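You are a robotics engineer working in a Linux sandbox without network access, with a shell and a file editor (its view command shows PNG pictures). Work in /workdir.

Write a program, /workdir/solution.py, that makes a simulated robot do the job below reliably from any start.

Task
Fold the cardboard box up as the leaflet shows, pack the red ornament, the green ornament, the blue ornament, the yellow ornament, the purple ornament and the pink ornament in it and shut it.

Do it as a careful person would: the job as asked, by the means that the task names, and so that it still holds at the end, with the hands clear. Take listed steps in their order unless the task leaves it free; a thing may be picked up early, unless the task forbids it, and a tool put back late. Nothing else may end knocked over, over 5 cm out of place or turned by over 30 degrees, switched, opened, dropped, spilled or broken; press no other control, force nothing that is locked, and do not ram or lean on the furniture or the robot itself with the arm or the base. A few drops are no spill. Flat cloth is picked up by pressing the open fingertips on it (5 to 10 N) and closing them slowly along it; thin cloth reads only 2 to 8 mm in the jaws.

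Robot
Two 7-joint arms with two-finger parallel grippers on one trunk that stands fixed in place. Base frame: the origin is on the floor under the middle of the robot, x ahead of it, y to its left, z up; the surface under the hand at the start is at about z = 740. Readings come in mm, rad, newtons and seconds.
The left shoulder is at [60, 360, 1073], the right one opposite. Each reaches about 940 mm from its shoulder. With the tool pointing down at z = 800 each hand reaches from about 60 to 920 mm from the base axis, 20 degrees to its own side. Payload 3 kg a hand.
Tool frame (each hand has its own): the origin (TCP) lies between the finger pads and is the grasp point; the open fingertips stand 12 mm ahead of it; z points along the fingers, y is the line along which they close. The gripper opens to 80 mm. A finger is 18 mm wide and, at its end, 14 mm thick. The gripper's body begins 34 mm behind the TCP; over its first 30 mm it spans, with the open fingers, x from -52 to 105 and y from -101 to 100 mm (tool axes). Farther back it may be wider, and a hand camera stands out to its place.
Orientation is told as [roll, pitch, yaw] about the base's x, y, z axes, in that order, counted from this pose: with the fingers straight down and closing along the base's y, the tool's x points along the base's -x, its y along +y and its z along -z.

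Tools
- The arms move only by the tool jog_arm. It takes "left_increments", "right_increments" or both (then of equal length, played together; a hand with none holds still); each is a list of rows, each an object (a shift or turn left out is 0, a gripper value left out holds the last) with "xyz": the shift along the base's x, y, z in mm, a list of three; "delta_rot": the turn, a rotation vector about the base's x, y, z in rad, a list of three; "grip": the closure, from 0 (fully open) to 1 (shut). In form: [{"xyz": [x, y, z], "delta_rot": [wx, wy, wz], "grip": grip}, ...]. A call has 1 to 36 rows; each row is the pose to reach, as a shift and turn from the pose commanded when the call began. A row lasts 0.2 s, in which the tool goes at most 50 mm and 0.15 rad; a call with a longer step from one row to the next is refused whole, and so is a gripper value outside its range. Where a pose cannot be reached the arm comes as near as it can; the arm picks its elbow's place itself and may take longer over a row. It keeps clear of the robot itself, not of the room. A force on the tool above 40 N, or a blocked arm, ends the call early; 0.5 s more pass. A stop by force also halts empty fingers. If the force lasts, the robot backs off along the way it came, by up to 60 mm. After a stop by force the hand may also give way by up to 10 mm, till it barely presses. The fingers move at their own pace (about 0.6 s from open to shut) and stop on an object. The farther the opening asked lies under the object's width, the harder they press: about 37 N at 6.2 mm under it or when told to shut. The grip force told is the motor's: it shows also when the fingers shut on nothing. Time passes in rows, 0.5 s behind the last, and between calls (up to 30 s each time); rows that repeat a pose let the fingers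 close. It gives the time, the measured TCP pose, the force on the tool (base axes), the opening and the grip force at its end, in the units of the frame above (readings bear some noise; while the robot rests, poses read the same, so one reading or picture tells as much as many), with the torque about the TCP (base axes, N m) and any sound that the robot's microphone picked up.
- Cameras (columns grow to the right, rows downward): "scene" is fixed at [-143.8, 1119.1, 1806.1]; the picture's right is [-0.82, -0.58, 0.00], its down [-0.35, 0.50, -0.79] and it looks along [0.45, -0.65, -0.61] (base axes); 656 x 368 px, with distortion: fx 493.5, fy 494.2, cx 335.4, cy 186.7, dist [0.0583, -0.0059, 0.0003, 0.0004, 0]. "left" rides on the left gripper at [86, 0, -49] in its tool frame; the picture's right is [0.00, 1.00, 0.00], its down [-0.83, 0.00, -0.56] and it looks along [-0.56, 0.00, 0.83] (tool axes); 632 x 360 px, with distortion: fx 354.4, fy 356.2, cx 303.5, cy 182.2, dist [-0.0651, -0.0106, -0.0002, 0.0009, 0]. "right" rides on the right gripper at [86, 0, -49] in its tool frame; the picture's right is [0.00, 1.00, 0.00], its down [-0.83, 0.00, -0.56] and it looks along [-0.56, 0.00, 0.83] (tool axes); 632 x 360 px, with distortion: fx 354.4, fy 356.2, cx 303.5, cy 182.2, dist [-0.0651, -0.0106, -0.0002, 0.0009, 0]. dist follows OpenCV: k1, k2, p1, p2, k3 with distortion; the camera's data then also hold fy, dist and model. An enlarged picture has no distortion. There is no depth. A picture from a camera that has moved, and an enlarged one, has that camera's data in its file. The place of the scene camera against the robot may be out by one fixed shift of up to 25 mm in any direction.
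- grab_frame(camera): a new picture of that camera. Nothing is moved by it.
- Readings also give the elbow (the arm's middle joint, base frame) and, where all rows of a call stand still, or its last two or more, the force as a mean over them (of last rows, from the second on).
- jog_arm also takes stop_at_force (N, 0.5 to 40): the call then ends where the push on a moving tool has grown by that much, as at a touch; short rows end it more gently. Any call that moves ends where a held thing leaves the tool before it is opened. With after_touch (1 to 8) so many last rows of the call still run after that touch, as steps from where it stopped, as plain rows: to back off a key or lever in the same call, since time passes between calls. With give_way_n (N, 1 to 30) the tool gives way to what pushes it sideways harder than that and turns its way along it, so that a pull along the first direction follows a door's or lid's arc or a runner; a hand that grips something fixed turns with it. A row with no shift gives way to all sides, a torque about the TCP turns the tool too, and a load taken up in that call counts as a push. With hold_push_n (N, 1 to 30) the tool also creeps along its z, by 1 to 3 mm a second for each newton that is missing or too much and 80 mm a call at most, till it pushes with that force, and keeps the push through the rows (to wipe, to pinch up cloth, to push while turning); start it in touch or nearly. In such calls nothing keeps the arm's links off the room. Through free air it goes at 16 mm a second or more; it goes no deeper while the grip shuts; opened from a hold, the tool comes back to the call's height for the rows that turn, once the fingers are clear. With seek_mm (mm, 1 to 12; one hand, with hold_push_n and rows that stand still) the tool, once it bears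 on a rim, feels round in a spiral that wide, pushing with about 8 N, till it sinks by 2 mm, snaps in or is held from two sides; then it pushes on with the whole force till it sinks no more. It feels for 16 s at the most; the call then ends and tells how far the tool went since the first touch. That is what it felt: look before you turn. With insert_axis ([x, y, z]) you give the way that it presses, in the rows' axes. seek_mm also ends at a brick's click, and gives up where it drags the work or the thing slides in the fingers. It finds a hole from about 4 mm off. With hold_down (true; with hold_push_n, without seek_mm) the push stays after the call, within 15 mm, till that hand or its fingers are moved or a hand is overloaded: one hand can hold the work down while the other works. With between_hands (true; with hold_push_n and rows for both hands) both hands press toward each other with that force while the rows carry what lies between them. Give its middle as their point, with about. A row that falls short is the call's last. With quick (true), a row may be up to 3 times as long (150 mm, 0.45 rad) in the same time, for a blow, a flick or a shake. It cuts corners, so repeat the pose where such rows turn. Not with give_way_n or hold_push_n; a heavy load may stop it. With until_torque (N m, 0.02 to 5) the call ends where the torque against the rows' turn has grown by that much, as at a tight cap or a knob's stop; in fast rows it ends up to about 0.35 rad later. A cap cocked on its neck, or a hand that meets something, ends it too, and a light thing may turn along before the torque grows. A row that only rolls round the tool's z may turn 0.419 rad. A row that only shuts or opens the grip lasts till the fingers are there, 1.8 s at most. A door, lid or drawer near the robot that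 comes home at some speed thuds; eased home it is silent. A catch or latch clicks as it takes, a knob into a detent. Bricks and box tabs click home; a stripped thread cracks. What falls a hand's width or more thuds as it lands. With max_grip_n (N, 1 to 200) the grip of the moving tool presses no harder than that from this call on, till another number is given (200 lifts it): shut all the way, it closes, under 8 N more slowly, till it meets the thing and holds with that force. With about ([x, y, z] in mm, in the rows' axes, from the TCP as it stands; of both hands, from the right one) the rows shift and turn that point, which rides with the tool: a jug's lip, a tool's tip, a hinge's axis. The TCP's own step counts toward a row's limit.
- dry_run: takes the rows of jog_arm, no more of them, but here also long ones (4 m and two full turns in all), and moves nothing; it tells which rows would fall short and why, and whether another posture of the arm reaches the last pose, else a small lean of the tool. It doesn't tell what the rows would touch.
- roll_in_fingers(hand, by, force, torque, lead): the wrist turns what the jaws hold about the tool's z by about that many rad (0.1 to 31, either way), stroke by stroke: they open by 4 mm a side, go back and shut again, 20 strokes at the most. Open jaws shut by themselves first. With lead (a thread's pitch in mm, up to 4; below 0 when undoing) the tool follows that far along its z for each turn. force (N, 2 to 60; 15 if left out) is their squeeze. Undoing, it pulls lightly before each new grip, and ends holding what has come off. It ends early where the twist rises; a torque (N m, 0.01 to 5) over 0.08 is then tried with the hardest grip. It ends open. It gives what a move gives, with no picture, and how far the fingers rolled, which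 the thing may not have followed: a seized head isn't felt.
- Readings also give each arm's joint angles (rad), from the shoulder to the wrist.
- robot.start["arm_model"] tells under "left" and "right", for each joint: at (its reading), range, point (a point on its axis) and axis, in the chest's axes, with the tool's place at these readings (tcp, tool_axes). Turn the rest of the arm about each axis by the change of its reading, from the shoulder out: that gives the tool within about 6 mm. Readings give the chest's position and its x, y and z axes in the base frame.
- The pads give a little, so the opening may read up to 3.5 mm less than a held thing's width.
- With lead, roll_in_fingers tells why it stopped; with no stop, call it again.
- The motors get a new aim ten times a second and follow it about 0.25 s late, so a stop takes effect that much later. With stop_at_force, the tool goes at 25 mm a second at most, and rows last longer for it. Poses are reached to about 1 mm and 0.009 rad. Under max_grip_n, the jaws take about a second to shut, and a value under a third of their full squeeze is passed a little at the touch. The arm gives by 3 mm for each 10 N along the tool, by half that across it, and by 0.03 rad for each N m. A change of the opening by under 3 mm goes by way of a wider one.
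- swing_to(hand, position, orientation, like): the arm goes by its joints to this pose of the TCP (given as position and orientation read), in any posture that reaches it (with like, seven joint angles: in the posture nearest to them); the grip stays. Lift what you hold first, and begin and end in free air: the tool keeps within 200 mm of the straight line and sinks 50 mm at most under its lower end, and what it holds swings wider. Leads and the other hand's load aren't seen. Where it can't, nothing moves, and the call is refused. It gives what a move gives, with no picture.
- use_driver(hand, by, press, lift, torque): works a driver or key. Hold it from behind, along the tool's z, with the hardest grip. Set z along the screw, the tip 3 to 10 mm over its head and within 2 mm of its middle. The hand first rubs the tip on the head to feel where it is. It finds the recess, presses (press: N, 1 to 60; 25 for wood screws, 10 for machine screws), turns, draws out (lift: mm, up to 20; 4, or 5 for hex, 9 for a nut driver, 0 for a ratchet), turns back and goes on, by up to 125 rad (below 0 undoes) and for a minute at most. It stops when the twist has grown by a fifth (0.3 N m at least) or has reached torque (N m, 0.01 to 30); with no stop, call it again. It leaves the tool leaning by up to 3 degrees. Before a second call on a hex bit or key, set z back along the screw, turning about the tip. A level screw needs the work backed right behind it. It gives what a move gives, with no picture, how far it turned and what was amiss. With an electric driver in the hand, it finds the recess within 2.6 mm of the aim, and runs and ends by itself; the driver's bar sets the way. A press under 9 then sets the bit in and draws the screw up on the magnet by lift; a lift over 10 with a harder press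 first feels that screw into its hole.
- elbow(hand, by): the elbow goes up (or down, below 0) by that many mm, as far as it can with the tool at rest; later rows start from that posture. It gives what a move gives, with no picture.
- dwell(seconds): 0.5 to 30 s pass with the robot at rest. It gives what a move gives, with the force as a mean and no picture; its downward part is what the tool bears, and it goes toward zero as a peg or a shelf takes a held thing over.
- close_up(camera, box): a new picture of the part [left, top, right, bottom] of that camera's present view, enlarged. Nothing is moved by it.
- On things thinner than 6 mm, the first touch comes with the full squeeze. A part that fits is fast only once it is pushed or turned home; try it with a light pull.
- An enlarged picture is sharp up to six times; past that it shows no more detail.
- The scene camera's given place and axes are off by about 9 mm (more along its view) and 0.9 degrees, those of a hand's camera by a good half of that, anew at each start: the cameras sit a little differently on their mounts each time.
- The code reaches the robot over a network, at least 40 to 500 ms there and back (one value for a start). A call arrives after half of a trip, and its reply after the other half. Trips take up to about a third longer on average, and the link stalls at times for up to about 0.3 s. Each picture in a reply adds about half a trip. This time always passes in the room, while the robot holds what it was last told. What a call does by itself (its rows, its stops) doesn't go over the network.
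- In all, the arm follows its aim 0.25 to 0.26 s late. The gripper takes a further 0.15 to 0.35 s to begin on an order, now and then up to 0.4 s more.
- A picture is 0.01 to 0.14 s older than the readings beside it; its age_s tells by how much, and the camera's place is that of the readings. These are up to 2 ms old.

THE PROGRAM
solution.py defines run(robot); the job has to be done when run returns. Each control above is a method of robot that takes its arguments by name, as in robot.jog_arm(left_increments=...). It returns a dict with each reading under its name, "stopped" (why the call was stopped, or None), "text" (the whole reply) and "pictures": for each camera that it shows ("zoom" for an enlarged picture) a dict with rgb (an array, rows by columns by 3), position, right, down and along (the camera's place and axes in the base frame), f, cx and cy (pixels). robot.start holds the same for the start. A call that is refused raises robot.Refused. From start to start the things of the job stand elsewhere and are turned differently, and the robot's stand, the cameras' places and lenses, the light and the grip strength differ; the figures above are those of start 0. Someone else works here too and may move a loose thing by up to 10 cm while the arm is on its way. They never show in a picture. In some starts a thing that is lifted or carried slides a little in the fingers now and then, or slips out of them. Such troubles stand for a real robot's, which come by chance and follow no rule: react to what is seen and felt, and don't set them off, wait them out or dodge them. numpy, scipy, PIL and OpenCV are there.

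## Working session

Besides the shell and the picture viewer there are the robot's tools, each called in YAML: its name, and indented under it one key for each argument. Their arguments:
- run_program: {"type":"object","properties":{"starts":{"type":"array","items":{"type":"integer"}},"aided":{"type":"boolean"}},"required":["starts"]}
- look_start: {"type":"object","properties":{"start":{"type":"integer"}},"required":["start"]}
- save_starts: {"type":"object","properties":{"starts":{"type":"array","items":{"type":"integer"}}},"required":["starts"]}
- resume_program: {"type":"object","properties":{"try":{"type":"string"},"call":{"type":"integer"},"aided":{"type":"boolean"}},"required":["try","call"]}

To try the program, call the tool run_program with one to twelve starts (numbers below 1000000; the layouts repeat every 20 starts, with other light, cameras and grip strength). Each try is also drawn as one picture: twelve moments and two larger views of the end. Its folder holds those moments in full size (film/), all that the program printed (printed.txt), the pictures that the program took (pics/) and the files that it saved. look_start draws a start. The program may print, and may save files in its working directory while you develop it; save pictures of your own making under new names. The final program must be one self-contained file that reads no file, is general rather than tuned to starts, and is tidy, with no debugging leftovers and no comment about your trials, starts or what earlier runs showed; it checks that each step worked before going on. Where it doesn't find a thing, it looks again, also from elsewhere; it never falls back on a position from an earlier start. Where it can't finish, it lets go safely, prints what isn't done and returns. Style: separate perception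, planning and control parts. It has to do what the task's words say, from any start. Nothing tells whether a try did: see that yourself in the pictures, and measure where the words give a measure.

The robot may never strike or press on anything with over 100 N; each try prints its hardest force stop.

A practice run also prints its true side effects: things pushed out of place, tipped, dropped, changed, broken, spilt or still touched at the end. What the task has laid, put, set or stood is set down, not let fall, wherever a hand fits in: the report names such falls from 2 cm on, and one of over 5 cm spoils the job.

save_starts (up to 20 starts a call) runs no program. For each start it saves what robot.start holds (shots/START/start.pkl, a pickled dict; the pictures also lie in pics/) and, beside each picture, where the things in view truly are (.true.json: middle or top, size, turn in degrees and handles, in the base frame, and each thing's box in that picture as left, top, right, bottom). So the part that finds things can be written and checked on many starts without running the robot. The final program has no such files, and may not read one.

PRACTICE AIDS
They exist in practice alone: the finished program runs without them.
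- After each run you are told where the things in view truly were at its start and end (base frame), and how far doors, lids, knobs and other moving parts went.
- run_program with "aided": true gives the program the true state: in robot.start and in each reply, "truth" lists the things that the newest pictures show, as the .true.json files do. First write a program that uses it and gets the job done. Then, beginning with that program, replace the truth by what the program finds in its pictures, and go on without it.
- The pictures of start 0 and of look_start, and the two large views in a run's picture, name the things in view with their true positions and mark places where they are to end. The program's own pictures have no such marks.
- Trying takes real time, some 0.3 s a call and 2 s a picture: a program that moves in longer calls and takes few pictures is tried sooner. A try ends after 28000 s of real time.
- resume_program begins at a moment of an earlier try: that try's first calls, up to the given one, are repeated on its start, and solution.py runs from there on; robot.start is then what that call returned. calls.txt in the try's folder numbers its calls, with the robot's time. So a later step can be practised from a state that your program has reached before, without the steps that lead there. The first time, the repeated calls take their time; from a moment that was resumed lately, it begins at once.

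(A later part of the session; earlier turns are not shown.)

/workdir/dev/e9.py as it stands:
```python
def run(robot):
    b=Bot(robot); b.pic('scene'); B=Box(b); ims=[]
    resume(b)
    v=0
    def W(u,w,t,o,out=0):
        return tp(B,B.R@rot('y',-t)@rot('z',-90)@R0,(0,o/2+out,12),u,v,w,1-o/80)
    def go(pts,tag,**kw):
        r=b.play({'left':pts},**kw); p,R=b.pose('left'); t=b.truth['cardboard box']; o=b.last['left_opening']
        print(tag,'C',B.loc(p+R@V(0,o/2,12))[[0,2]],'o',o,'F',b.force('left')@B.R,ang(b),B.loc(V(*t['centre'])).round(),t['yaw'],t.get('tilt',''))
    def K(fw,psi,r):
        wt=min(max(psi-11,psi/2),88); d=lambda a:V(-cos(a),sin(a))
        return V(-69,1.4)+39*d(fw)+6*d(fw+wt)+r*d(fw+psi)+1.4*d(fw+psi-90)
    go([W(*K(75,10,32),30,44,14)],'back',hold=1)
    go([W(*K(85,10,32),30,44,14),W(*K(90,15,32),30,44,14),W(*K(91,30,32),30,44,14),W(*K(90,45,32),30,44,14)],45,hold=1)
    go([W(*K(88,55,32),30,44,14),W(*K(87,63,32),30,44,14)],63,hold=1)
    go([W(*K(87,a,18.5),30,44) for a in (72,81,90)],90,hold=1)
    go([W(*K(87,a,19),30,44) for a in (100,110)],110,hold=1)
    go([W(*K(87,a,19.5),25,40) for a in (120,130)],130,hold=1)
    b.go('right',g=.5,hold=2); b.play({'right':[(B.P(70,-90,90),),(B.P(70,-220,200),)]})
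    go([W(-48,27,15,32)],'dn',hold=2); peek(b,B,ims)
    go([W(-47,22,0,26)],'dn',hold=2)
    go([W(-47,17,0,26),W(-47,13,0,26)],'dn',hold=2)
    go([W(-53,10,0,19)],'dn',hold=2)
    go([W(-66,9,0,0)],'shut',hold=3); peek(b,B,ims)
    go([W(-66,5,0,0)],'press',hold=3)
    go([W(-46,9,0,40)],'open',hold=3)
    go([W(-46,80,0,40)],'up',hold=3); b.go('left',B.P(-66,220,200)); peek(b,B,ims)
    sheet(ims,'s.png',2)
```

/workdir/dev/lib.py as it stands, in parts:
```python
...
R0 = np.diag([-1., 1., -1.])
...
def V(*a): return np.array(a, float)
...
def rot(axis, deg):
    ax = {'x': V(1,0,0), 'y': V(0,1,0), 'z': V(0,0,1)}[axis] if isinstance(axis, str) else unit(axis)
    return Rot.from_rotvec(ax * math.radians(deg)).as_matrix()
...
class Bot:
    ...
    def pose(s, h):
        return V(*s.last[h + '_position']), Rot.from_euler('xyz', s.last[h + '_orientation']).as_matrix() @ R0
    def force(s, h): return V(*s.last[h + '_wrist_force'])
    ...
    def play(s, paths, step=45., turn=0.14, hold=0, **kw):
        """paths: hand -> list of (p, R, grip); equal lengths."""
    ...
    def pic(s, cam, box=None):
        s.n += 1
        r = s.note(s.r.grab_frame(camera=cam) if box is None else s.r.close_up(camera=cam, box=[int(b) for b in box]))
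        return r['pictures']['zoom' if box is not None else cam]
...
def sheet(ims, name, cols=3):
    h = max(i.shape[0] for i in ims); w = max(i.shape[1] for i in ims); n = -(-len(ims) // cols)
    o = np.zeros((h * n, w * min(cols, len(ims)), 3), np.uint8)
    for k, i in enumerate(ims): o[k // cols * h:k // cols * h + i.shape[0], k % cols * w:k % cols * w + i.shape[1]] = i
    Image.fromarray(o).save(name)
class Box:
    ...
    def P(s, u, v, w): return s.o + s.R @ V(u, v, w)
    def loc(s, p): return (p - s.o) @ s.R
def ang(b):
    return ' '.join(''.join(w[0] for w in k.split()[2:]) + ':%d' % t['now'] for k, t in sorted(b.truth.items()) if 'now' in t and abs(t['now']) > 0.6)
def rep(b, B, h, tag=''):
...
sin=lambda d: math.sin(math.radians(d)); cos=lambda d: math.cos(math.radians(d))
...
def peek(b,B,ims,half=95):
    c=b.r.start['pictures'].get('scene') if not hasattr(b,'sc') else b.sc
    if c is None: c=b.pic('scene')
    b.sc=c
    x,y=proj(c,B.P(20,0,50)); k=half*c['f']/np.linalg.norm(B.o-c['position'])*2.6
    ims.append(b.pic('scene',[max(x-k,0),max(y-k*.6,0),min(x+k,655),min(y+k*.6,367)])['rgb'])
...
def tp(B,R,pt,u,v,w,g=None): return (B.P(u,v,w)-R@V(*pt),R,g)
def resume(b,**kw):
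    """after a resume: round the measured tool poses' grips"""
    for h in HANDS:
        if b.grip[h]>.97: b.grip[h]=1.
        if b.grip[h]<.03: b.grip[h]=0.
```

resume_program:
  try: "023_start0"
  call: 53
  aided: true

```text
start 0: the program ran to its end; ended at 129 s after 22 calls; force stops 3, the hardest at 58 N; side effects: none; picture: runs/025_start0/film.png
truly, at the start (base frame, mm): cardboard box middle [513.0, 139.0, 741.0], turned -89.0 degrees; red ornament middle [434.0, -52.0, 754.0], turned -90.0 degrees; cardboard box inside top [515.0, 139.0, 743.0], turned -89.0 degrees; green ornament middle [434.0, -128.0, 754.0], turned -73.0 degrees; blue ornament middle [510.0, -52.0, 754.0], turned -56.0 degrees; yellow ornament middle [510.0, -128.0, 754.0], turned -39.0 degrees; purple ornament middle [586.0, -52.0, 754.0], turned -22.0 degrees; pink ornament middle [586.0, -128.0, 754.0], turned -5.0 degrees; cardboard box left side middle [512.0, 245.0, 741.0], turned to 0.0 degrees (shut 90.0, open 0.0); cardboard box left front ear middle [422.0, 244.0, 741.0], turned to 0.0 degrees (shut 90.0, open 0.0); cardboard box left back ear middle [600.0, 246.0, 741.0], turned to 0.0 degrees (shut 90.0, open 0.0); blue t-shirt middle [477.0, -310.0, 766.0]; cardboard box front wall middle [424.0, 138.0, 741.0], turned to -0.0 degrees (shut 90.0, open 0.0); cardboard box back wall middle [602.0, 140.0, 741.0], turned to -0.0 degrees (shut 90.0, open 0.0); cardboard box wall top middle [402.0, 138.0, 741.0], turned to -0.0 degrees (shut 90.0, open 0.0); folded red t-shirt middle [713.0, -272.0, 770.0], turned -89.0 degrees
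truly, at the end (base frame, mm): cardboard box middle [518.0, 139.0, 741.0], turned -89.0 degrees; red ornament middle [434.0, -52.0, 754.0], turned -90.0 degrees; cardboard box inside top [519.0, 139.0, 743.0], turned -89.0 degrees; green ornament middle [434.0, -128.0, 754.0], turned -73.0 degrees; blue ornament middle [510.0, -52.0, 754.0], turned -56.0 degrees; yellow ornament middle [510.0, -128.0, 754.0], turned -39.0 degrees; purple ornament middle [586.0, -52.0, 754.0], turned -22.0 degrees; pink ornament middle [586.0, -128.0, 754.0], turned -5.0 degrees; green t-shirt middle [501.0, 434.0, 766.0]; drying board middle [510.0, -90.0, 743.0], turned -90.0 degrees; cream tray middle [510.0, 435.0, 760.0], turned -90.0 degrees; cardboard box right back ear middle [608.0, 50.0, 760.0], turned to -0.2 degrees (shut 90.0, open 0.0); cardboard box right side middle [520.0, 48.0, 761.0], turned to 76.6 degrees (shut 90.0, open 0.0); cardboard box left side middle [516.0, 230.0, 760.0], turned to 74.8 degrees (shut 90.0, open 0.0); cardboard box left front ear middle [449.0, 206.0, 767.0], turned to 86.0 degrees (shut 90.0, open 0.0); cardboard box right lid wing middle [694.0, 46.0, 742.0], turned to 0.3 degrees (shut 90.0, open 0.0)
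truly, parts that move: cardboard box left side turns from 90 (shut) to 0 (open) degrees: 0 at the start, 0 to 92 on the way, 74.8 at the end; cardboard box left front ear turns from 90 (shut) to 0 (open) degrees: 0 at the start, 0 to 132.2 on the way, 86 at the end; cardboard box left back ear turns from 90 (shut) to 0 (open) degrees: 0 at the start, 0 to 0 on the way, 0 at the end; cardboard box front wall turns from 90 (shut) to 0 (open) degrees: -0 at the start, -0 to 91.9 on the way, 51.5 at the end; cardboard box back wall turns from 90 (shut) to 0 (open) degrees: -0 at the start, -0 to 0.5 on the way, 0.1 at the end; cardboard box wall top turns from 90 (shut) to 0 (open) degrees: -0 at the start, -0.8 to 92.4 on the way, 46.1 at the end; cardboard box right side turns from 90 (shut) to 0 (open) degrees: 73.1 at the start, 73.1 to 90.4 on the way, 76.6 at the end; cardboard box right front ear turns from 90 (shut) to 0 (open) degrees: 89.5 at the start, 87.2 to 114.8 on the way, 87.2 at the end
back C [-96.2  68.7] o 43.8 F [-1.7  0.1 -0.4] fw:76 iw:3 lfe:88 ls:67 rfe:89 rs:89 wt:4 [-1.  0.  2.] -89.0 0
45 C [-57.2  61.4] o 43.4 F [-4.5  1.7  0.5] fw:91 iw:12 lfe:100 ls:67 rfe:110 rs:89 wt:28 [ 1. -0.  1.] -89.0 0
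63 C [-51.3  55.7] o 44.1 F [-1.7  1.4  3.8] fw:91 iw:12 lfe:106 ls:68 rfe:111 rs:89 wt:41 [ 1. -0.  1.] -89.0 0
90 C [-46.3  47.4] o 44.4 F [-2.3  1.9 10.3] fw:91 iw:11 lfe:120 ls:76 rfe:113 rs:89 wt:65 [ 1. -0.  1.] -89.0 0
110 C [-45.4  40.9] o 44.8 F [-1.6  2.8 12.3] fw:91 iw:9 lfe:131 ls:91 rfe:114 rs:89 wt:83 [ 1. -0.  1.] -89.0 0
130 C [-45.5  40.4] o 41.9 F [ 1.6  3.  26. ] fw:91 iw:9 lfe:132 ls:92 rfe:114 rs:90 wt:84 [0. 0. 1.] -89.0 0
  # 10 stopped in row 3 (left hand): the force on the tool passed its limit at 47 N (the readings are from after the stop); the commanded pose is now the measured one
dn C [-44.5  44. ] o 32.0 F [0.7 1.4 6.4] fw:91 iw:5 lfe:117 ls:85 rfe:107 rs:86 wt:79 [ 2. -0.  1.] -89.0 0
  # 13 stopped in row 4 (left hand): the force on the tool passed its limit at 51 N (the readings are from after the stop); the commanded pose is now the measured one
dn C [-41.9  42.7] o 25.8 F [ 1.7 -2.1  6.3] fw:91 iw:8 lfe:110 ls:87 rfe:103 rs:87 wt:81 [ 4. -2.  1.] -89.0 0
  # 14 stopped in row 2 (left hand): the force on the tool passed its limit at 58 N (the readings are from after the stop); the commanded pose is now the measured one
dn C [-40.4  38.9] o 25.7 F [ 0.2 -1.6  6. ] fw:91 iw:29 lfe:101 ls:87 rfe:98 rs:87 wt:75 [ 5. -2.  1.] -89.0 0
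dn C [-52.5  10. ] o 21.8 F [-1.9 -1.  10.1] fw:89 iw:65 lfe:91 ls:89 rfe:91 rs:89 wt:92 [-4. -1.  1.] -89.0 0
shut C [-62.2   9.6] o 8.9 F [-3.8  0.2 14.9] fw:90 iw:109 lfe:89 ls:87 rfe:89 rs:87 wt:70 [-1. -1.  1.] -89.0 0
press C [-62.1   9.6] o 8.9 F [-3.6  1.7 19.6] fw:90 iw:109 lfe:89 ls:87 rfe:89 rs:87 wt:70 [-1. -1.  1.] -89.0 0
open C [-47.9   5.7] o 39.9 F [-1.4  0.4 -0.6] fw:57 iw:59 lfe:86 ls:79 rfe:87 rs:78 wt:50 [-4.  0.  2.] -89.0 1
up C [-48.4  75.1] o 39.9 F [0.2 0.2 0.1] fw:51 iw:53 lfe:86 ls:74 rfe:87 rs:76 wt:46 [-0. -1.  1.] -89.0 0
```

```bash
cd /workdir && python3 - <<'EOF'
s=open('dev/e9.py').read()
a=s.index("    go([W(*K(75,10,32)"); z=s.index("    sheet(")
s=s[:a]+'''    go([W(*K(*k,32),30,44,14) for k in ((75,10),(85,10),(90,15),(91,30),(91,45),(91,58),(91,68))],68,hold=1)
    go([W(*K(*k,31),30,44,14) for k in ((85,58),(78,48))],48,hold=2)
    go([W(*K(*k,31),30,44,14) for k in ((81,58),(82,68))],68,hold=1)
    go([W(*K(82,a,17.5),30,44) for a in (80,90,100)],100,hold=1)
    go([W(*K(82,a,17.5),30,44) for a in (110,120)],120,hold=1,stop_at_force=15)
    go([W(*K(84,a,18.5),25,40) for a in (130,140)],140,hold=1,stop_at_force=15)
    b.go('right',g=.5,hold=2); b.play({'right':[(B.P(70,-90,90),),(B.P(70,-220,200),)]})
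    go([W(-49,27,15,32)],'dn',hold=2); peek(b,B,ims)
    go([W(-47,22,0,26)],'dn',hold=2)
    go([W(-47,17,0,26),W(-47,13,0,26)],'dn',hold=2)
    go([W(-53,12,0,19)],'dn',hold=2)
    go([W(-66,12,0,0)],'shut',hold=3); peek(b,B,ims)
    go([W(-66,12,0,0)],'light',hold=3,max_grip_n=9)
    go([W(-66,6,0,0)],'press',hold=3,step=2)
    go([W(-66,1,0,0)],'press',hold=3,step=2)
    go([W(-66,6,0,0)],'hard',hold=3,max_grip_n=200)
    go([W(-46,9,0,40)],'open',hold=3)
    go([W(-46,80,0,40)],'up',hold=3); b.go('left',B.P(-66,220,200)); peek(b,B,ims)
'''+s[z:]
open('dev/e9.py','w').write(s)
EOF
./mk dev/st.py dev/e9.py
```

```text
(no output)
```

resume_program:
  try: "023_start0"
  call: 53
  aided: true

```text
start 0: the program ran to its end; ended at 135 s after 25 calls; force stops 6, the hardest at 58 N; side effects: none; picture: runs/026_start0/film.png
truly, at the start (base frame, mm): cardboard box middle [513.0, 139.0, 741.0], turned -89.0 degrees; red ornament middle [434.0, -52.0, 754.0], turned -90.0 degrees; cardboard box inside top [515.0, 139.0, 743.0], turned -89.0 degrees; green ornament middle [434.0, -128.0, 754.0], turned -73.0 degrees; blue ornament middle [510.0, -52.0, 754.0], turned -56.0 degrees; yellow ornament middle [510.0, -128.0, 754.0], turned -39.0 degrees; purple ornament middle [586.0, -52.0, 754.0], turned -22.0 degrees; pink ornament middle [586.0, -128.0, 754.0], turned -5.0 degrees; cardboard box left side middle [512.0, 245.0, 741.0], turned to 0.0 degrees (shut 90.0, open 0.0); cardboard box left front ear middle [422.0, 244.0, 741.0], turned to 0.0 degrees (shut 90.0, open 0.0); cardboard box left back ear middle [600.0, 246.0, 741.0], turned to 0.0 degrees (shut 90.0, open 0.0); blue t-shirt middle [477.0, -310.0, 766.0];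 cardboard box front wall middle [424.0, 138.0, 741.0], turned to -0.0 degrees (shut 90.0, open 0.0); cardboard box back wall middle [602.0, 140.0, 741.0], turned to -0.0 degrees (shut 90.0, open 0.0); cardboard box wall top middle [402.0, 138.0, 741.0], turned to -0.0 degrees (shut 90.0, open 0.0); folded red t-shirt middle [713.0, -272.0, 770.0], turned -89.0 degrees
truly, at the end (base frame, mm): cardboard box middle [519.0, 140.0, 741.0], turned -89.0 degrees; red ornament middle [434.0, -52.0, 754.0], turned -90.0 degrees; cardboard box inside top [520.0, 140.0, 743.0], turned -89.0 degrees; green ornament middle [434.0, -128.0, 754.0], turned -73.0 degrees; blue ornament middle [510.0, -52.0, 754.0], turned -56.0 degrees; yellow ornament middle [510.0, -128.0, 754.0], turned -39.0 degrees; purple ornament middle [586.0, -52.0, 754.0], turned -22.0 degrees; pink ornament middle [586.0, -128.0, 754.0], turned -5.0 degrees; green t-shirt middle [501.0, 434.0, 766.0]; drying board middle [510.0, -90.0, 743.0], turned -90.0 degrees; cream tray middle [510.0, 435.0, 760.0], turned -90.0 degrees; cardboard box right back ear middle [609.0, 51.0, 760.0], turned to -0.2 degrees (shut 90.0, open 0.0); cardboard box right side middle [521.0, 49.0, 761.0], turned to 76.5 degrees (shut 90.0, open 0.0); cardboard box left side middle [517.0, 232.0, 760.0], turned to 74.8 degrees (shut 90.0, open 0.0); cardboard box left front ear middle [451.0, 207.0, 767.0], turned to 88.3 degrees (shut 90.0, open 0.0); cardboard box right lid wing middle [695.0, 47.0, 742.0], turned to 0.3 degrees (shut 90.0, open 0.0)
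truly, parts that move: cardboard box left side turns from 90 (shut) to 0 (open) degrees: 0 at the start, 0 to 92 on the way, 74.8 at the end; cardboard box left front ear turns from 90 (shut) to 0 (open) degrees: 0 at the start, 0 to 120.6 on the way, 88.3 at the end; cardboard box left back ear turns from 90 (shut) to 0 (open) degrees: 0 at the start, 0 to 0 on the way, 0 at the end; cardboard box front wall turns from 90 (shut) to 0 (open) degrees: -0 at the start, -0 to 92 on the way, 51.8 at the end; cardboard box back wall turns from 90 (shut) to 0 (open) degrees: -0 at the start, -0 to 0.3 on the way, 0.1 at the end; cardboard box wall top turns from 90 (shut) to 0 (open) degrees: -0 at the start, -0 to 98.6 on the way, 56.9 at the end; cardboard box inner wall turns from 90 (shut) to 0 (open) degrees: 5 at the start, 4.9 to 63.2 on the way, 32.5 at the end; cardboard box right back ear turns from 90 (shut) to 0 (open) degrees: -0.2 at the start, -0.2 to -0.2 on the way, -0.2 at the end
89.0 0
120 C [-49.   40.5] o 45.5 F [ 3.3 -0.3 13.8] fw:89 iw:9 lfe:120 ls:91 rfe:89 rs:89 wt:88 [0. 0. 1.] -89.0 0
  # 7 stopped in row 3 (left hand): touch
140 C [-49.4  42. ] o 40.8 F [0.6 0.4 7.7] fw:89 iw:6 lfe:114 ls:88 rfe:89 rs:89 wt:86 [-1.  0.  1.] -89.0 0
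  # 10 stopped in row 3 (left hand): the force on the tool passed its limit at 43 N (the readings are from after the stop); the commanded pose is now the measured one
dn C [-48.8  41.3] o 31.7 F [ 0.1 -0.7  6.4] fw:90 iw:6 lfe:112 ls:89 rfe:89 rs:88 wt:87 [-1.  0.  1.] -89.0 0
  # 13 stopped in row 4 (left hand): the force on the tool passed its limit at 51 N (the readings are from after the stop); the commanded pose is now the measured one
dn C [-46.9  40.7] o 25.5 F [-1.3 -0.7  7.8] fw:90 iw:6 lfe:109 ls:90 rfe:89 rs:88 wt:88 [-0. -1.  1.] -89.0 0
  # 14 stopped in row 2 (left hand): the force on the tool passed its limit at 41 N (the readings are from after the stop); the commanded pose is now the measured one
dn C [-44.2  40.2] o 28.1 F [-2.1  0.2  6.6] fw:90 iw:7 lfe:105 ls:90 rfe:89 rs:88 wt:88 [ 2. -1.  1.] -89.0 0
  # 15 stopped in row 2 (left hand): the force on the tool passed its limit at 58 N (the readings are from after the stop); the commanded pose is now the measured one
dn C [-47.5  38. ] o 21.2 F [-1.3 -0.2 -0.3] fw:90 iw:17 lfe:102 ls:92 rfe:89 rs:89 wt:89 [ 1. -1.  2.] -89.0 0
  # 16 stopped in row 3 (left hand): the force on the tool passed its limit at 40 N (the readings are from after the stop); the commanded pose is now the measured one
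shut C [-52.9  31.4] o 12.7 F [-0.  -0.1  2.1] fw:90 iw:56 lfe:90 ls:90 rfe:89 rs:90 wt:98 [ 4. -1.  1.] -89.0 0
  # 18 stopped in row 3 (left hand): the force on the tool passed its limit at 45 N (the readings are from after the stop); the commanded pose is now the measured one
light C [-52.3  30.7] o 14.4 F [0.2 0.2 0. ] fw:89 iw:53 lfe:89 ls:90 rfe:89 rs:90 wt:98 [ 4. -1.  2.] -89.0 0
press C [-49.7  18.5] o 19.2 F [ 7.4 -1.9 25.6] fw:89 iw:55 lfe:89 ls:90 rfe:89 rs:90 wt:98 [ 2. -1.  1.] -89.0 0
press C [-48.2  15.4] o 21.0 F [ 6.6 -0.3 27.9] fw:89 iw:55 lfe:89 ls:90 rfe:89 rs:90 wt:98 [ 1. -1.  1.] -89.0 0
hard C [-51.2  15.1] o 19.5 F [ 6.3 -2.5 15.7] fw:88 iw:63 lfe:89 ls:89 rfe:89 rs:89 wt:94 [0. 0. 1.] -89.0 0
open C [-45.5   9.5] o 40.5 F [-0.6  0.5 -1.4] fw:62 iw:34 lfe:88 ls:75 rfe:89 rs:76 wt:64 [-3.  1.  2.] -89.0 0
up C [-46.9  79.4] o 40.2 F [ 0.4 -0.  -1. ] fw:51 iw:32 lfe:88 ls:74 rfe:89 rs:76 wt:56 [ 1. -0.  1.] -89.0 0
```

```bash
cd /workdir && head -4 runs/026_start0/printed.txt | cut -c1-150; for r in 011 012 013 014; do echo $r; grep -E "ls:1[0-9][0-9]|rs:1[0-9][0-9]" runs/${r}_start0/printed.txt | cut -c1-170 | tail -5; done
```

```text
68 C [-47.5  49.8] o 43.5 F [-7.3  1.4  6. ] fw:92 iw:11 lfe:115 ls:72 rfe:89 rs:89 wt:57 [ 1. -0.  1.] -90.0 0
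48 C [-69.6  63.2] o 44.0 F [-0.4 -0.4  1.9] fw:80 iw:4 lfe:89 ls:72 rfe:89 rs:89 wt:39 [0. 0. 1.] -89.0 0
68 C [-56.   54.2] o 44.5 F [-0.6 -0.9  3.4] fw:86 iw:8 lfe:98 ls:73 rfe:89 rs:89 wt:52 [0. 0. 1.] -89.0 0
100 C [-49.  46.] o 45.2 F [ 2.4  1.3 13. ] fw:90 iw:9 lfe:115 ls:81 rfe:89 rs:89 wt:71 [0. 0. 1.] -89.0 0
011
50 l[ 0.1 89.3 51.3] F[-8.5  0.3 32.1] r[  1.9 -86.2  50.8] F[-1.7  1.9 23.1] | ls:99 rs:105 | [ 1 -1  1] -89 
50 l[ 0.5 80.7 49.4] F[-8.7 -5.9 27.6] r[  1.6 -78.7  48.1] F[-1.7  5.9 18. ] | ls:112 rs:117 | [ 1 -1  1] -89 
012
013
wait l[ 0.2 86.4 38.8] F[-0.7  4.   1. ] r[  1.3 -39.3  14.8] F[-3.8 -4.6 27.3] | ls:114 | [0 1 1] -89 
140 l[-0.2 74.1 32.3] F[ 0.7 15.7  3.3] r[  1.4 -39.4  14.8] F[-3.3 -6.  25.9] | lbe:-16 lfe:-16 ls:142 | [1 1 1] -89 
165 l[ 2.3 60.5 31.3] F[-2.2  0.1  8.3] r[  4.1 -45.3  15.4] F[-4.7 -1.8  9.7] | lbe:-29 lfe:-29 ls:144 | [  3 -13   1] -90 
165 l[ 1.1 59.8 26.2] F[-0.8  8.2 14.9] r[  3.6 -44.9  15.1] F[-0.8 -3.   2.7] | lbe:-28 lfe:-28 ls:146 | [  4 -19   1] -89 
wait l[ 1.  59.3 26. ] F[ 0.4  7.6 14.7] r[  3.6 -45.4  15.1] F[ 0.2 -2.9  3.4] | lbe:-30 lfe:-30 ls:146 | [  4 -20   1] -89 
014
wait l[ 0.9 77.6 35.6] F[-0.7  2.5  1.4] r[  1.5 -39.1  15. ] F[-3.2 -5.  26.1] | ls:133 | [0 1 1] -89 
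128 l[ 1.  77.7 35.7] F[0.3 3.3 1.7] r[  1.5 -39.   15. ] F[-3.5 -4.7 26.3] | ls:133 | [0 1 1] -89 
wait l[ 1.3 77.7 36.1] F[-1.   3.2  0.8] r[  1.6 -38.7  14.9] F[-1.3 -3.  26.5] | ls:132 | [1 1 1] -89 
128 l[-0.4 77.5 35. ] F[0.4 4.  2.4] r[  1.6 -38.6  14.9] F[-1.8 -4.3 27.9] | ls:134 | [1 1 1] -89 
wait l[-0.3 77.4 35.2] F[-0.4  2.9  2.1] r[  1.9 -38.4  14.9] F[ 0.1 -2.8 28.5] | lbe:0 lfe:0 ls:134 | [1 1 1] -89 
```

```bash
cd /workdir && tail -3 runs/025_start0/calls.txt && cat > dev/e10.py <<'EOF'
def run(robot):
    b=Bot(robot); b.pic('scene'); B=Box(b); ims=[]
    resume(b)
    v=0
    def W(u,w,t,o,out=0):
        return tp(B,B.R@rot('y',-t)@rot('z',-90)@R0,(0,o/2+out,12),u,v,w,1-o/80)
    def go(pts,tag,**kw):
        r=b.play({'left':pts},**kw); p,R=b.pose('left'); t=b.truth['cardboard box']; o=b.last['left_opening']
        print(tag,B.loc(p+R@V(0,o/2,12))[[0,2]],o,(b.force('left')@B.R)[[0,2]],ang(b),B.loc(V(*t['centre'])).round()[0])
    def K(fw,psi,r):
        wt=psi/2; d=lambda a:V(-cos(a),sin(a))
        return V(-69,1.4)+39*d(fw)+6*d(fw+wt)+r*d(fw+psi)+1.4*d(fw+psi-90)
    RH=B.R@rot('y',25)@R0
    b.play({'right':[(B.P(45,-92,120),RH,.5),(B.P(45,-92,60),RH,.5)],'left':[W(-80,130,30,44),W(-80,100,30,44)]})
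    b.play({'right':[(B.P(45,-88,27),),(B.P(45,-86.5,27),)]},step=15,hold=1); b.go('right',g=1,hold=2); b.pic('left'); b.pic('right')
    go([W(*K(*k,29),30,44) for k in ((50,85),(52,100),(62,103),(72,104))],72,hold=1,step=10)
    go([W(*K(*k,29),30,44) for k in ((80,105),(84,108))],84,hold=1)
    go([W(*K(*k,29),25,44) for k in ((85,116),(85,124))],124,hold=1,stop_at_force=15)
    b.go('right',g=.5,hold=2); b.play({'right':[(B.P(70,-90,90),),(B.P(70,-220,200),)]})
    go([W(*K(86,132,29),12,38),W(*K(88,140,29),0,30)],140,hold=1,stop_at_force=15)
    go([W(*K(89,152,29),0,23)],152,hold=2)
    go([W(-66,13,0,0)],'shut',hold=3)
    go([W(-66,13,0,0)],'light',hold=3,max_grip_n=9)
    go([W(-66,7,0,0)],'press',hold=3,step=2)
    go([W(-66,2,0,0)],'press',hold=3,step=2)
    go([W(-66,7,0,0)],'hard',hold=3,max_grip_n=200)
    go([W(-46,9,0,40)],'open',hold=3)
    go([W(-46,80,0,40)],'up',hold=3); b.go('left',B.P(-66,220,200)); peek(b,B,ims)
    sheet(ims,'s.png',2)
EOF
./mk dev/st.py dev/e10.py
```

```text
73 126.9 s jog_arm
74 128.7 s jog_arm
75 128.8 s close_up
```

resume_program:
  try: "025_start0"
  call: 74
  aided: true

```text
start 0: the program ran to its end; ended at 162 s after 23 calls; force stops 8, the hardest at 52 N; side effects: none; picture: runs/027_start0/film.png
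truly, at the start (base frame, mm): cardboard box middle [513.0, 139.0, 741.0], turned -89.0 degrees; red ornament middle [434.0, -52.0, 754.0], turned -90.0 degrees; cardboard box inside top [515.0, 139.0, 743.0], turned -89.0 degrees; green ornament middle [434.0, -128.0, 754.0], turned -73.0 degrees; blue ornament middle [510.0, -52.0, 754.0], turned -56.0 degrees; yellow ornament middle [510.0, -128.0, 754.0], turned -39.0 degrees; purple ornament middle [586.0, -52.0, 754.0], turned -22.0 degrees; pink ornament middle [586.0, -128.0, 754.0], turned -5.0 degrees; cardboard box left side middle [512.0, 245.0, 741.0], turned to 0.0 degrees (shut 90.0, open 0.0); cardboard box left front ear middle [422.0, 244.0, 741.0], turned to 0.0 degrees (shut 90.0, open 0.0); cardboard box left back ear middle [600.0, 246.0, 741.0], turned to 0.0 degrees (shut 90.0, open 0.0); blue t-shirt middle [477.0, -310.0, 766.0]; cardboard box front wall middle [424.0, 138.0, 741.0], turned to -0.0 degrees (shut 90.0, open 0.0); cardboard box back wall middle [602.0, 140.0, 741.0], turned to -0.0 degrees (shut 90.0, open 0.0); cardboard box wall top middle [402.0, 138.0, 741.0], turned to -0.0 degrees (shut 90.0, open 0.0); folded red t-shirt middle [713.0, -272.0, 770.0], turned -89.0 degrees
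truly, at the end (base frame, mm): cardboard box middle [511.0, 141.0, 742.0], turned -89.0 degrees; red ornament middle [434.0, -52.0, 754.0], turned -90.0 degrees; cardboard box inside top [513.0, 142.0, 743.0], turned -89.0 degrees; green ornament middle [434.0, -128.0, 754.0], turned -73.0 degrees; blue ornament middle [510.0, -52.0, 754.0], turned -56.0 degrees; yellow ornament middle [510.0, -128.0, 754.0], turned -39.0 degrees; purple ornament middle [586.0, -52.0, 754.0], turned -22.0 degrees; pink ornament middle [586.0, -128.0, 754.0], turned -5.0 degrees; green t-shirt middle [501.0, 434.0, 766.0]; drying board middle [510.0, -90.0, 743.0], turned -90.0 degrees; cream tray middle [510.0, 435.0, 760.0], turned -90.0 degrees; cardboard box right back ear middle [601.0, 56.0, 761.0], turned to -0.2 degrees (shut 90.0, open 0.0); cardboard box left side middle [510.0, 229.0, 761.0], turned to 88.4 degrees (shut 90.0, open 0.0); cardboard box right side middle [513.0, 54.0, 761.0], turned to 88.4 degrees (shut 90.0, open 0.0); cardboard box left front ear middle [444.0, 203.0, 762.0], turned to 89.5 degrees (shut 90.0, open 0.0); cardboard box right lid wing middle [688.0, 48.0, 742.0], turned to 0.3 degrees (shut 90.0, open 0.0)
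truly, parts that move: cardboard box left side turns from 90 (shut) to 0 (open) degrees: 0 at the start, 0 to 93.3 on the way, 88.4 at the end; cardboard box left front ear turns from 90 (shut) to 0 (open) degrees: 0 at the start, 0 to 137.9 on the way, 89.5 at the end; cardboard box left back ear turns from 90 (shut) to 0 (open) degrees: 0 at the start, 0 to 0 on the way, 0 at the end; cardboard box front wall turns from 90 (shut) to 0 (open) degrees: -0 at the start, -0 to 91.8 on the way, 89.3 at the end; cardboard box back wall turns from 90 (shut) to 0 (open) degrees: -0 at the start, -0.1 to 0.7 on the way, -0.1 at the end; cardboard box wall top turns from 90 (shut) to 0 (open) degrees: -0 at the start, -0 to 96.9 on the way, 80.8 at the end; cardboard box inner wall turns from 90 (shut) to 0 (open) degrees: 5 at the start, 3.9 to 105.9 on the way, 98 at the end; cardboard box right back ear turns from 90 (shut) to 0 (open) degrees: -0.2 at the start, -0.2 to -0.2 on the way, -0.2 at the end
72 [-49.6  48.3] 44.4 [-0.5  3.1] fw:72 iw:46 lfe:106 ls:76 rs:89 wt:55 1.0
84 [-39.7  42.8] 44.5 [0.  6.5] fw:85 iw:46 lfe:126 ls:84 rs:89 wt:55 1.0
124 [-37.   39.2] 46.1 [ 7.8 17. ] fw:90 iw:47 lfe:137 ls:91 rs:89 wt:55 0.0
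  # 12 stopped in row 2 (left hand): touch
140 [-37.9  41.5] 38.2 [0.5 6.7] fw:83 iw:53 lfe:121 ls:86 rs:81 wt:52 1.0
  # 13 stopped in row 4 (left hand): the force on the tool passed its limit at 52 N (the readings are from after the stop); the commanded pose is now the measured one
152 [-35.4  38.8] 35.2 [0.6 2.2] fw:90 iw:72 lfe:128 ls:92 rs:80 wt:35 2.0
  # 14 stopped in row 2 (left hand): the force on the tool passed its limit at 42 N (the readings are from after the stop); the commanded pose is now the measured one
shut [-39.5  36.5] 25.3 [-0.9  3.7] fw:91 iw:93 lfe:117 ls:92 rs:81 wt:22 4.0
  # 15 stopped in row 3 (left hand): the force on the tool passed its limit at 44 N (the readings are from after the stop); the commanded pose is now the measured one
light [-35.4  29.8] 41.8 [-0.   0.8] fw:85 iw:69 lfe:97 ls:87 rs:82 wt:53 -0.0
press [-59.9   8.6] 12.0 [-0.6  1.4] fw:89 iw:105 lfe:89 ls:87 rs:87 wt:70 -1.0
  # 17 heard: click, click
press [-60.6   4.2] 9.3 [-0.5  8.8] fw:89 iw:99 lfe:89 ls:88 rs:88 wt:81 1.0
hard [-61.9   6. ] 9.0 [-1.4 -0.7] fw:89 iw:99 lfe:89 ls:88 rs:88 wt:81 0.0
open [-46.3   8.3] 40.0 [0.2 0.1] fw:89 iw:98 lfe:89 ls:88 rs:88 wt:80 -1.0
up [-46.8  79. ] 40.0 [-0.5  0.5] fw:89 iw:98 lfe:89 ls:88 rs:88 wt:80 -1.0
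```

```bash
cd /workdir
cat > dev/e9.py <<'EOF'
def run(robot):
    b=Bot(robot); b.pic('scene'); B=Box(b); ims=[]
    resume(b)
    v=0
    def W(u,w,t,o,out=0):
        return tp(B,B.R@rot('y',-t)@rot('z',-90)@R0,(0,o/2+out,12),u,v,w,1-o/80)
    def go(pts,tag,**kw):
        r=b.play({'left':pts},**kw); p,R=b.pose('left'); t=b.truth['cardboard box']; o=b.last['left_opening']
        print(tag,B.loc(p+R@V(0,o/2,12))[[0,2]],o,(b.force('left')@B.R)[[0,2]],ang(b),B.loc(V(*t['centre'])).round()[0])
    def K(fw,psi,r):
        wt=min(max(psi-11,psi/2),85); d=lambda a:V(-cos(a),sin(a))
        return V(-69,1.4)+39*d(fw)+6*d(fw+wt)+r*d(fw+psi)+1.4*d(fw+psi-90)
    go([W(*K(80,10,30),30,44,14),W(*K(82,10,36),30,44,14),W(*K(84,14,37),30,44,6)],'tip',hold=1,step=6)
    go([W(*K(86,a,35),30,44,6) for a in (22,30,40)],40,hold=1)
    go([W(*K(85,a,35),30,44,5) for a in (50,62)],62,hold=1)
    go([W(*K(85,a,31),30,44) for a in (74,86,98)],98,hold=1)
    go([W(*K(85,a,31),t,44) for a,t in ((107,27),(116,24))],116,hold=1,stop_at_force=15)
    b.go('right',g=.5,hold=2); b.play({'right':[(B.P(70,-90,90),),(B.P(70,-220,200),)]})
    go([W(*K(86,126,31),12,42),W(*K(87,136,31),3,34)],136,hold=1,stop_at_force=15)
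    go([W(*K(88,150,31),0,25)],150,hold=2,stop_at_force=15)
    go([W(-58,12,0,12)],'close',hold=3,max_grip_n=12)
    go([W(-66,11,0,0)],'shut',hold=3)
    go([W(-66,3,0,0)],'press',hold=3,step=2,max_grip_n=9)
    go([W(-66,7,0,0)],'hard',hold=3,max_grip_n=200)
    go([W(-46,9,0,40)],'open',hold=3)
    go([W(-46,80,0,40)],'up',hold=3); b.go('left',B.P(-66,220,200)); peek(b,B,ims)
    sheet(ims,'s.png',2)
EOF
./mk dev/st.py dev/e9.py
```

```text
(no output)
```

resume_program:
  try: "023_start0"
  call: 53
  aided: true

```text
start 0: the program ran to its end; ended at 129 s after 19 calls; force stops 0; side effects: none; picture: runs/028_start0/film.png
truly, at the start (base frame, mm): cardboard box middle [513.0, 139.0, 741.0], turned -89.0 degrees; red ornament middle [434.0, -52.0, 754.0], turned -90.0 degrees; cardboard box inside top [515.0, 139.0, 743.0], turned -89.0 degrees; green ornament middle [434.0, -128.0, 754.0], turned -73.0 degrees; blue ornament middle [510.0, -52.0, 754.0], turned -56.0 degrees; yellow ornament middle [510.0, -128.0, 754.0], turned -39.0 degrees; purple ornament middle [586.0, -52.0, 754.0], turned -22.0 degrees; pink ornament middle [586.0, -128.0, 754.0], turned -5.0 degrees; cardboard box left side middle [512.0, 245.0, 741.0], turned to 0.0 degrees (shut 90.0, open 0.0); cardboard box left front ear middle [422.0, 244.0, 741.0], turned to 0.0 degrees (shut 90.0, open 0.0); cardboard box left back ear middle [600.0, 246.0, 741.0], turned to 0.0 degrees (shut 90.0, open 0.0); blue t-shirt middle [477.0, -310.0, 766.0]; cardboard box front wall middle [424.0, 138.0, 741.0], turned to -0.0 degrees (shut 90.0, open 0.0); cardboard box back wall middle [602.0, 140.0, 741.0], turned to -0.0 degrees (shut 90.0, open 0.0);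 cardboard box wall top middle [402.0, 138.0, 741.0], turned to -0.0 degrees (shut 90.0, open 0.0); folded red t-shirt middle [713.0, -272.0, 770.0], turned -89.0 degrees
truly, at the end (base frame, mm): cardboard box middle [520.0, 139.0, 741.0], turned -89.0 degrees; red ornament middle [434.0, -52.0, 754.0], turned -90.0 degrees; cardboard box inside top [521.0, 139.0, 743.0], turned -89.0 degrees; green ornament middle [434.0, -128.0, 754.0], turned -73.0 degrees; blue ornament middle [510.0, -52.0, 754.0], turned -56.0 degrees; yellow ornament middle [510.0, -128.0, 754.0], turned -39.0 degrees; purple ornament middle [586.0, -52.0, 754.0], turned -22.0 degrees; pink ornament middle [586.0, -128.0, 754.0], turned -5.0 degrees; green t-shirt middle [501.0, 434.0, 766.0]; drying board middle [510.0, -90.0, 743.0], turned -90.0 degrees; cream tray middle [510.0, 435.0, 760.0], turned -90.0 degrees; cardboard box right back ear middle [610.0, 50.0, 760.0], turned to -0.2 degrees (shut 90.0, open 0.0); cardboard box right side middle [522.0, 48.0, 761.0], turned to 76.5 degrees (shut 90.0, open 0.0); cardboard box left front ear middle [451.0, 206.0, 767.0], turned to 86.9 degrees (shut 90.0, open 0.0); cardboard box left side middle [517.0, 231.0, 760.0], turned to 74.8 degrees (shut 90.0, open 0.0); cardboard box right lid wing middle [696.0, 47.0, 742.0], turned to 0.3 degrees (shut 90.0, open 0.0)
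truly, parts that move: cardboard box left side turns from 90 (shut) to 0 (open) degrees: 0 at the start, 0 to 91.4 on the way, 74.8 at the end; cardboard box left front ear turns from 90 (shut) to 0 (open) degrees: 0 at the start, 0 to 127.8 on the way, 86.9 at the end; cardboard box left back ear turns from 90 (shut) to 0 (open) degrees: 0 at the start, 0 to 0 on the way, 0 at the end; cardboard box front wall turns from 90 (shut) to 0 (open) degrees: -0 at the start, -0 to 92 on the way, 52.1 at the end; cardboard box back wall turns from 90 (shut) to 0 (open) degrees: -0 at the start, -0 to 0.5 on the way, 0.1 at the end; cardboard box wall top turns from 90 (shut) to 0 (open) degrees: -0 at the start, -0 to 92.7 on the way, 49.6 at the end; cardboard box inner wall turns from 90 (shut) to 0 (open) degrees: 5 at the start, 5 to 95 on the way, 46.5 at the end; cardboard box right back ear turns from 90 (shut) to 0 (open) degrees: -0.2 at the start, -0.2 to -0.2 on the way, -0.2 at the end
tip [-74.1  78.3] 43.5 [-2.2 -0.6] fw:90 iw:5 lfe:91 ls:67 rfe:89 rs:90 wt:6 0.0
40 [-55.3  71.9] 43.8 [-1.1  3.7] fw:91 iw:13 lfe:96 ls:67 rfe:89 rs:89 wt:20 -1.0
62 [-43.7  61.7] 44.1 [-1.6  3.8] fw:91 iw:13 lfe:105 ls:68 rfe:89 rs:89 wt:41 -1.0
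98 [-35.4  42.8] 44.1 [-5.   8.4] fw:92 iw:12 lfe:127 ls:85 rfe:89 rs:89 wt:76 -1.0
  # 6 stopped in row 3 (left hand): touch
116 [-35.2  41.3] 44.2 [-1.8  6.3] fw:91 iw:9 lfe:124 ls:88 rfe:89 rs:89 wt:82 0.0
  # 9 stopped in row 2 (left hand): touch
136 [-34.2  40.5] 42.0 [-1.5  7.3] fw:91 iw:9 lfe:119 ls:89 rfe:89 rs:88 wt:83 -0.0
  # 10 stopped in row 2 (left hand): touch
150 [-41.7  35.9] 26.7 [-0.1  0.1] fw:82 iw:46 lfe:96 ls:91 rfe:89 rs:87 wt:75 7.0
close [-53.3  12.9] 20.4 [1.8 3.5] fw:88 iw:66 lfe:89 ls:89 rfe:89 rs:89 wt:92 -3.0
shut [-54.4  12.8] 20.4 [2.2 6.4] fw:88 iw:66 lfe:89 ls:89 rfe:89 rs:89 wt:92 -3.0
press [-53.3  11.1] 20.6 [-3.2 22.5] fw:89 iw:68 lfe:90 ls:88 rfe:89 rs:88 wt:90 -3.0
hard [-57.8  11. ] 15.2 [-3.2 12. ] fw:90 iw:94 lfe:92 ls:87 rfe:89 rs:88 wt:73 -3.0
open [-47.    7.8] 40.1 [-0.3  0.4] fw:59 iw:51 lfe:87 ls:75 rfe:89 rs:76 wt:53 -3.0
up [-44.4  80.2] 40.1 [0.3 0.2] fw:52 iw:46 lfe:86 ls:74 rfe:89 rs:76 wt:49 2.0
```

```bash
cd /workdir && sed -i "s/':%d' % t\['now'\]/':%.0f' % t['now']/" dev/lib.py && cat > dev/e9.py <<'EOF'
def run(robot):
    b=Bot(robot); b.pic('right'); b.pic('left'); b.pic('scene'); B=Box(b); ims=[]
    resume(b)
    v=0
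    def W(u,w,t,o,out=0):
        return tp(B,B.R@rot('y',-t)@rot('z',-90)@R0,(0,o/2+out,12),u,v,w,1-o/80)
    def go(pts,tag,**kw):
        r=b.play({'left':pts},**kw); p,R=b.pose('left'); t=b.truth['cardboard box']; o=b.last['left_opening']
        print(tag,B.loc(p+R@V(0,o/2,12))[[0,2]],o,(b.force('left')@B.R)[[0,2]],ang(b),B.loc(V(*t['centre'])).round()[0])
        return -(b.force('left')@B.R)[0]
    def K(fw,psi,r):
        wt=min(max(psi-11,psi/2),85); d=lambda a:V(-cos(a),sin(a))
        return V(-69,1.4)+39*d(fw)+6*d(fw+wt)+r*d(fw+psi)+1.4*d(fw+psi-90)
    go([W(*K(*k),30,44,14) for k in ((75,10,32),(85,10,32),(90,15,32),(91,30,32),(91,45,34),(91,58,38))]+[W(*K(91,64,30),30,44),W(*K(91,68,34),30,44)],68,hold=3)
    du=0
    for psi in (68,68,68,68,78,88,98,108,118):
        F=go([W(*K(91,psi,34)+V(du-3,0),30-max(0,psi-98)*.3,44)],f'{psi} {du:.0f}',hold=3,stop_at_force=20 if psi>90 else None) if psi>90 else go([W(*K(91,psi,34)+V(du-3,0),30,44)],f'{psi} {du:.0f}',hold=3)
        du-=np.clip((F+.3)*1.3,0,4)
    b.go('right',g=.5,hold=2); b.play({'right':[(B.P(70,-90,90),),(B.P(70,-220,200),)]})
    go([W(*K(87,128,29),12,42),W(*K(87,138,30),3,34)],138,hold=1,stop_at_force=15)
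    go([W(*K(88,150,32),0,26)],150,hold=2,stop_at_force=15)
    go([W(-66,12,0,0)],'shut',hold=3)
    go([W(-66,12,0,0)],'light',hold=3,max_grip_n=9)
    go([W(-66,3,0,0)],'press',hold=3,step=2)
    go([W(-46,9,0,40)],'open',hold=3,max_grip_n=200)
    b.go('left',B.P(-66,0,90)); b.go('left',B.P(-66,220,200))
EOF
./mk dev/st.py dev/e9.py
```

```text
(no output)
```

resume_program:
  try: "023_start0"
  call: 53
  aided: true

```text
start 0: the program ran to its end; ended at 136 s after 23 calls; force stops 1, the hardest at 45 N; side effects: none; picture: runs/029_start0/film.png
truly, at the start (base frame, mm): cardboard box middle [513.0, 139.0, 741.0], turned -89.0 degrees; red ornament middle [434.0, -52.0, 754.0], turned -90.0 degrees; cardboard box inside top [515.0, 139.0, 743.0], turned -89.0 degrees; green ornament middle [434.0, -128.0, 754.0], turned -73.0 degrees; blue ornament middle [510.0, -52.0, 754.0], turned -56.0 degrees; yellow ornament middle [510.0, -128.0, 754.0], turned -39.0 degrees; purple ornament middle [586.0, -52.0, 754.0], turned -22.0 degrees; pink ornament middle [586.0, -128.0, 754.0], turned -5.0 degrees; cardboard box left side middle [512.0, 245.0, 741.0], turned to 0.0 degrees (shut 90.0, open 0.0); cardboard box left front ear middle [422.0, 244.0, 741.0], turned to 0.0 degrees (shut 90.0, open 0.0); cardboard box left back ear middle [600.0, 246.0, 741.0], turned to 0.0 degrees (shut 90.0, open 0.0); blue t-shirt middle [477.0, -310.0, 766.0]; cardboard box front wall middle [424.0, 138.0, 741.0], turned to -0.0 degrees (shut 90.0, open 0.0); cardboard box back wall middle [602.0, 140.0, 741.0], turned to -0.0 degrees (shut 90.0, open 0.0); cardboard box wall top middle [402.0, 138.0, 741.0], turned to -0.0 degrees (shut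 90.0, open 0.0); folded red t-shirt middle [713.0, -272.0, 770.0], turned -89.0 degrees
truly, at the end (base frame, mm): cardboard box middle [521.0, 142.0, 741.0], turned -89.0 degrees; red ornament middle [434.0, -52.0, 754.0], turned -90.0 degrees; cardboard box inside top [523.0, 142.0, 743.0], turned -89.0 degrees; green ornament middle [434.0, -128.0, 754.0], turned -73.0 degrees; blue ornament middle [510.0, -52.0, 754.0], turned -56.0 degrees; yellow ornament middle [510.0, -128.0, 754.0], turned -39.0 degrees; purple ornament middle [586.0, -52.0, 754.0], turned -22.0 degrees; pink ornament middle [586.0, -128.0, 754.0], turned -5.0 degrees; green t-shirt middle [501.0, 434.0, 766.0]; drying board middle [510.0, -90.0, 743.0], turned -90.0 degrees; cream tray middle [510.0, 435.0, 760.0], turned -90.0 degrees; cardboard box right back ear middle [611.0, 52.0, 760.0], turned to -0.2 degrees (shut 90.0, open 0.0); cardboard box left front ear middle [453.0, 208.0, 767.0], turned to 86.9 degrees (shut 90.0, open 0.0); cardboard box right side middle [523.0, 50.0, 761.0], turned to 76.5 degrees (shut 90.0, open 0.0); cardboard box left side middle [519.0, 233.0, 760.0], turned to 74.8 degrees (shut 90.0, open 0.0); cardboard box right lid wing middle [698.0, 49.0, 742.0], turned to 0.3 degrees (shut 90.0, open 0.0)
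truly, parts that move: cardboard box left side turns from 90 (shut) to 0 (open) degrees: 0 at the start, 0 to 92.1 on the way, 74.8 at the end; cardboard box left front ear turns from 90 (shut) to 0 (open) degrees: 0 at the start, 0 to 125.6 on the way, 86.9 at the end; cardboard box left back ear turns from 90 (shut) to 0 (open) degrees: 0 at the start, 0 to 0 on the way, 0 at the end; cardboard box front wall turns from 90 (shut) to 0 (open) degrees: -0 at the start, -0 to 91.9 on the way, 52.2 at the end; cardboard box back wall turns from 90 (shut) to 0 (open) degrees: -0 at the start, -0.1 to 0.2 on the way, 0.2 at the end; cardboard box wall top turns from 90 (shut) to 0 (open) degrees: -0 at the start, -0 to 84.4 on the way, 46.6 at the end; cardboard box inner wall turns from 90 (shut) to 0 (open) degrees: 5 at the start, 5 to 107.9 on the way, 59.7 at the end; cardboard box right back ear turns from 90 (shut) to 0 (open) degrees: -0.2 at the start, -0.2 to -0.2 on the way, -0.2 at the end
68 [-32.6  56.9] 43.4 [-3.8  2.6] fw:92 iw:11 lfe:112 ls:73 rfe:90 rs:89 wt:55 3.0
68 0 [-34.5  57.6] 44.0 [-0.9  3.7] fw:92 iw:10 lfe:111 ls:73 rfe:90 rs:89 wt:54 1.0
68 -2 [-34.9  57.6] 44.5 [-1.5  5.2] fw:91 iw:10 lfe:111 ls:73 rfe:90 rs:89 wt:55 1.0
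68 -4 [-37.3  58.1] 44.5 [0.7 3.9] fw:90 iw:10 lfe:109 ls:73 rfe:90 rs:89 wt:55 0.0
68 -4 [-37.3  58.1] 44.5 [-0.1  4.4] fw:90 iw:10 lfe:109 ls:73 rfe:90 rs:89 wt:55 0.0
78 -4 [-35.3  52.6] 44.6 [2.  5.9] fw:91 iw:11 lfe:114 ls:76 rfe:90 rs:89 wt:63 0.0
88 -4 [-34.1  46.9] 44.8 [3.4 8.4] fw:91 iw:12 lfe:120 ls:81 rfe:90 rs:89 wt:71 0.0
98 -4 [-34.3  39.6] 45.0 [4.2 8.6] fw:90 iw:12 lfe:125 ls:90 rfe:90 rs:89 wt:83 -1.0
108 -4 [-34.3  38.1] 45.4 [ 2.2 18.4] fw:91 iw:13 lfe:126 ls:92 rfe:90 rs:89 wt:84 -1.0
118 -4 [-34.3  37.7] 46.4 [ 4.1 30.6] fw:91 iw:15 lfe:125 ls:92 rfe:90 rs:89 wt:84 -1.0
  # 16 stopped in row 4 (left hand): touch
138 [-36.3  38.7] 35.2 [1.6 4.7] fw:90 iw:20 lfe:119 ls:91 rfe:90 rs:88 wt:80 -0.0
  # 17 stopped in row 2 (left hand): touch
150 [-38.   37.7] 29.8 [-0.9  2.7] fw:91 iw:36 lfe:118 ls:92 rfe:90 rs:88 wt:70 2.0
  # 18 stopped in row 3 (left hand): the force on the tool passed its limit at 45 N (the readings are from after the stop); the commanded pose is now the measured one
shut [-50.1  23.2] 24.9 [0.7 0.8] fw:87 iw:91 lfe:89 ls:87 rfe:90 rs:87 wt:58 -1.0
light [-58.5  12.6] 15.4 [-0.5  0.6] fw:89 iw:105 lfe:89 ls:87 rfe:90 rs:87 wt:64 -3.0
press [-61.8   4.6] 9.4 [-1.9  8. ] fw:90 iw:108 lfe:90 ls:88 rfe:90 rs:88 wt:72 0.0
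open [-46.9   7.7] 40.2 [-0.4 -0.5] fw:55 iw:60 lfe:87 ls:75 rfe:90 rs:77 wt:47 -1.0
```

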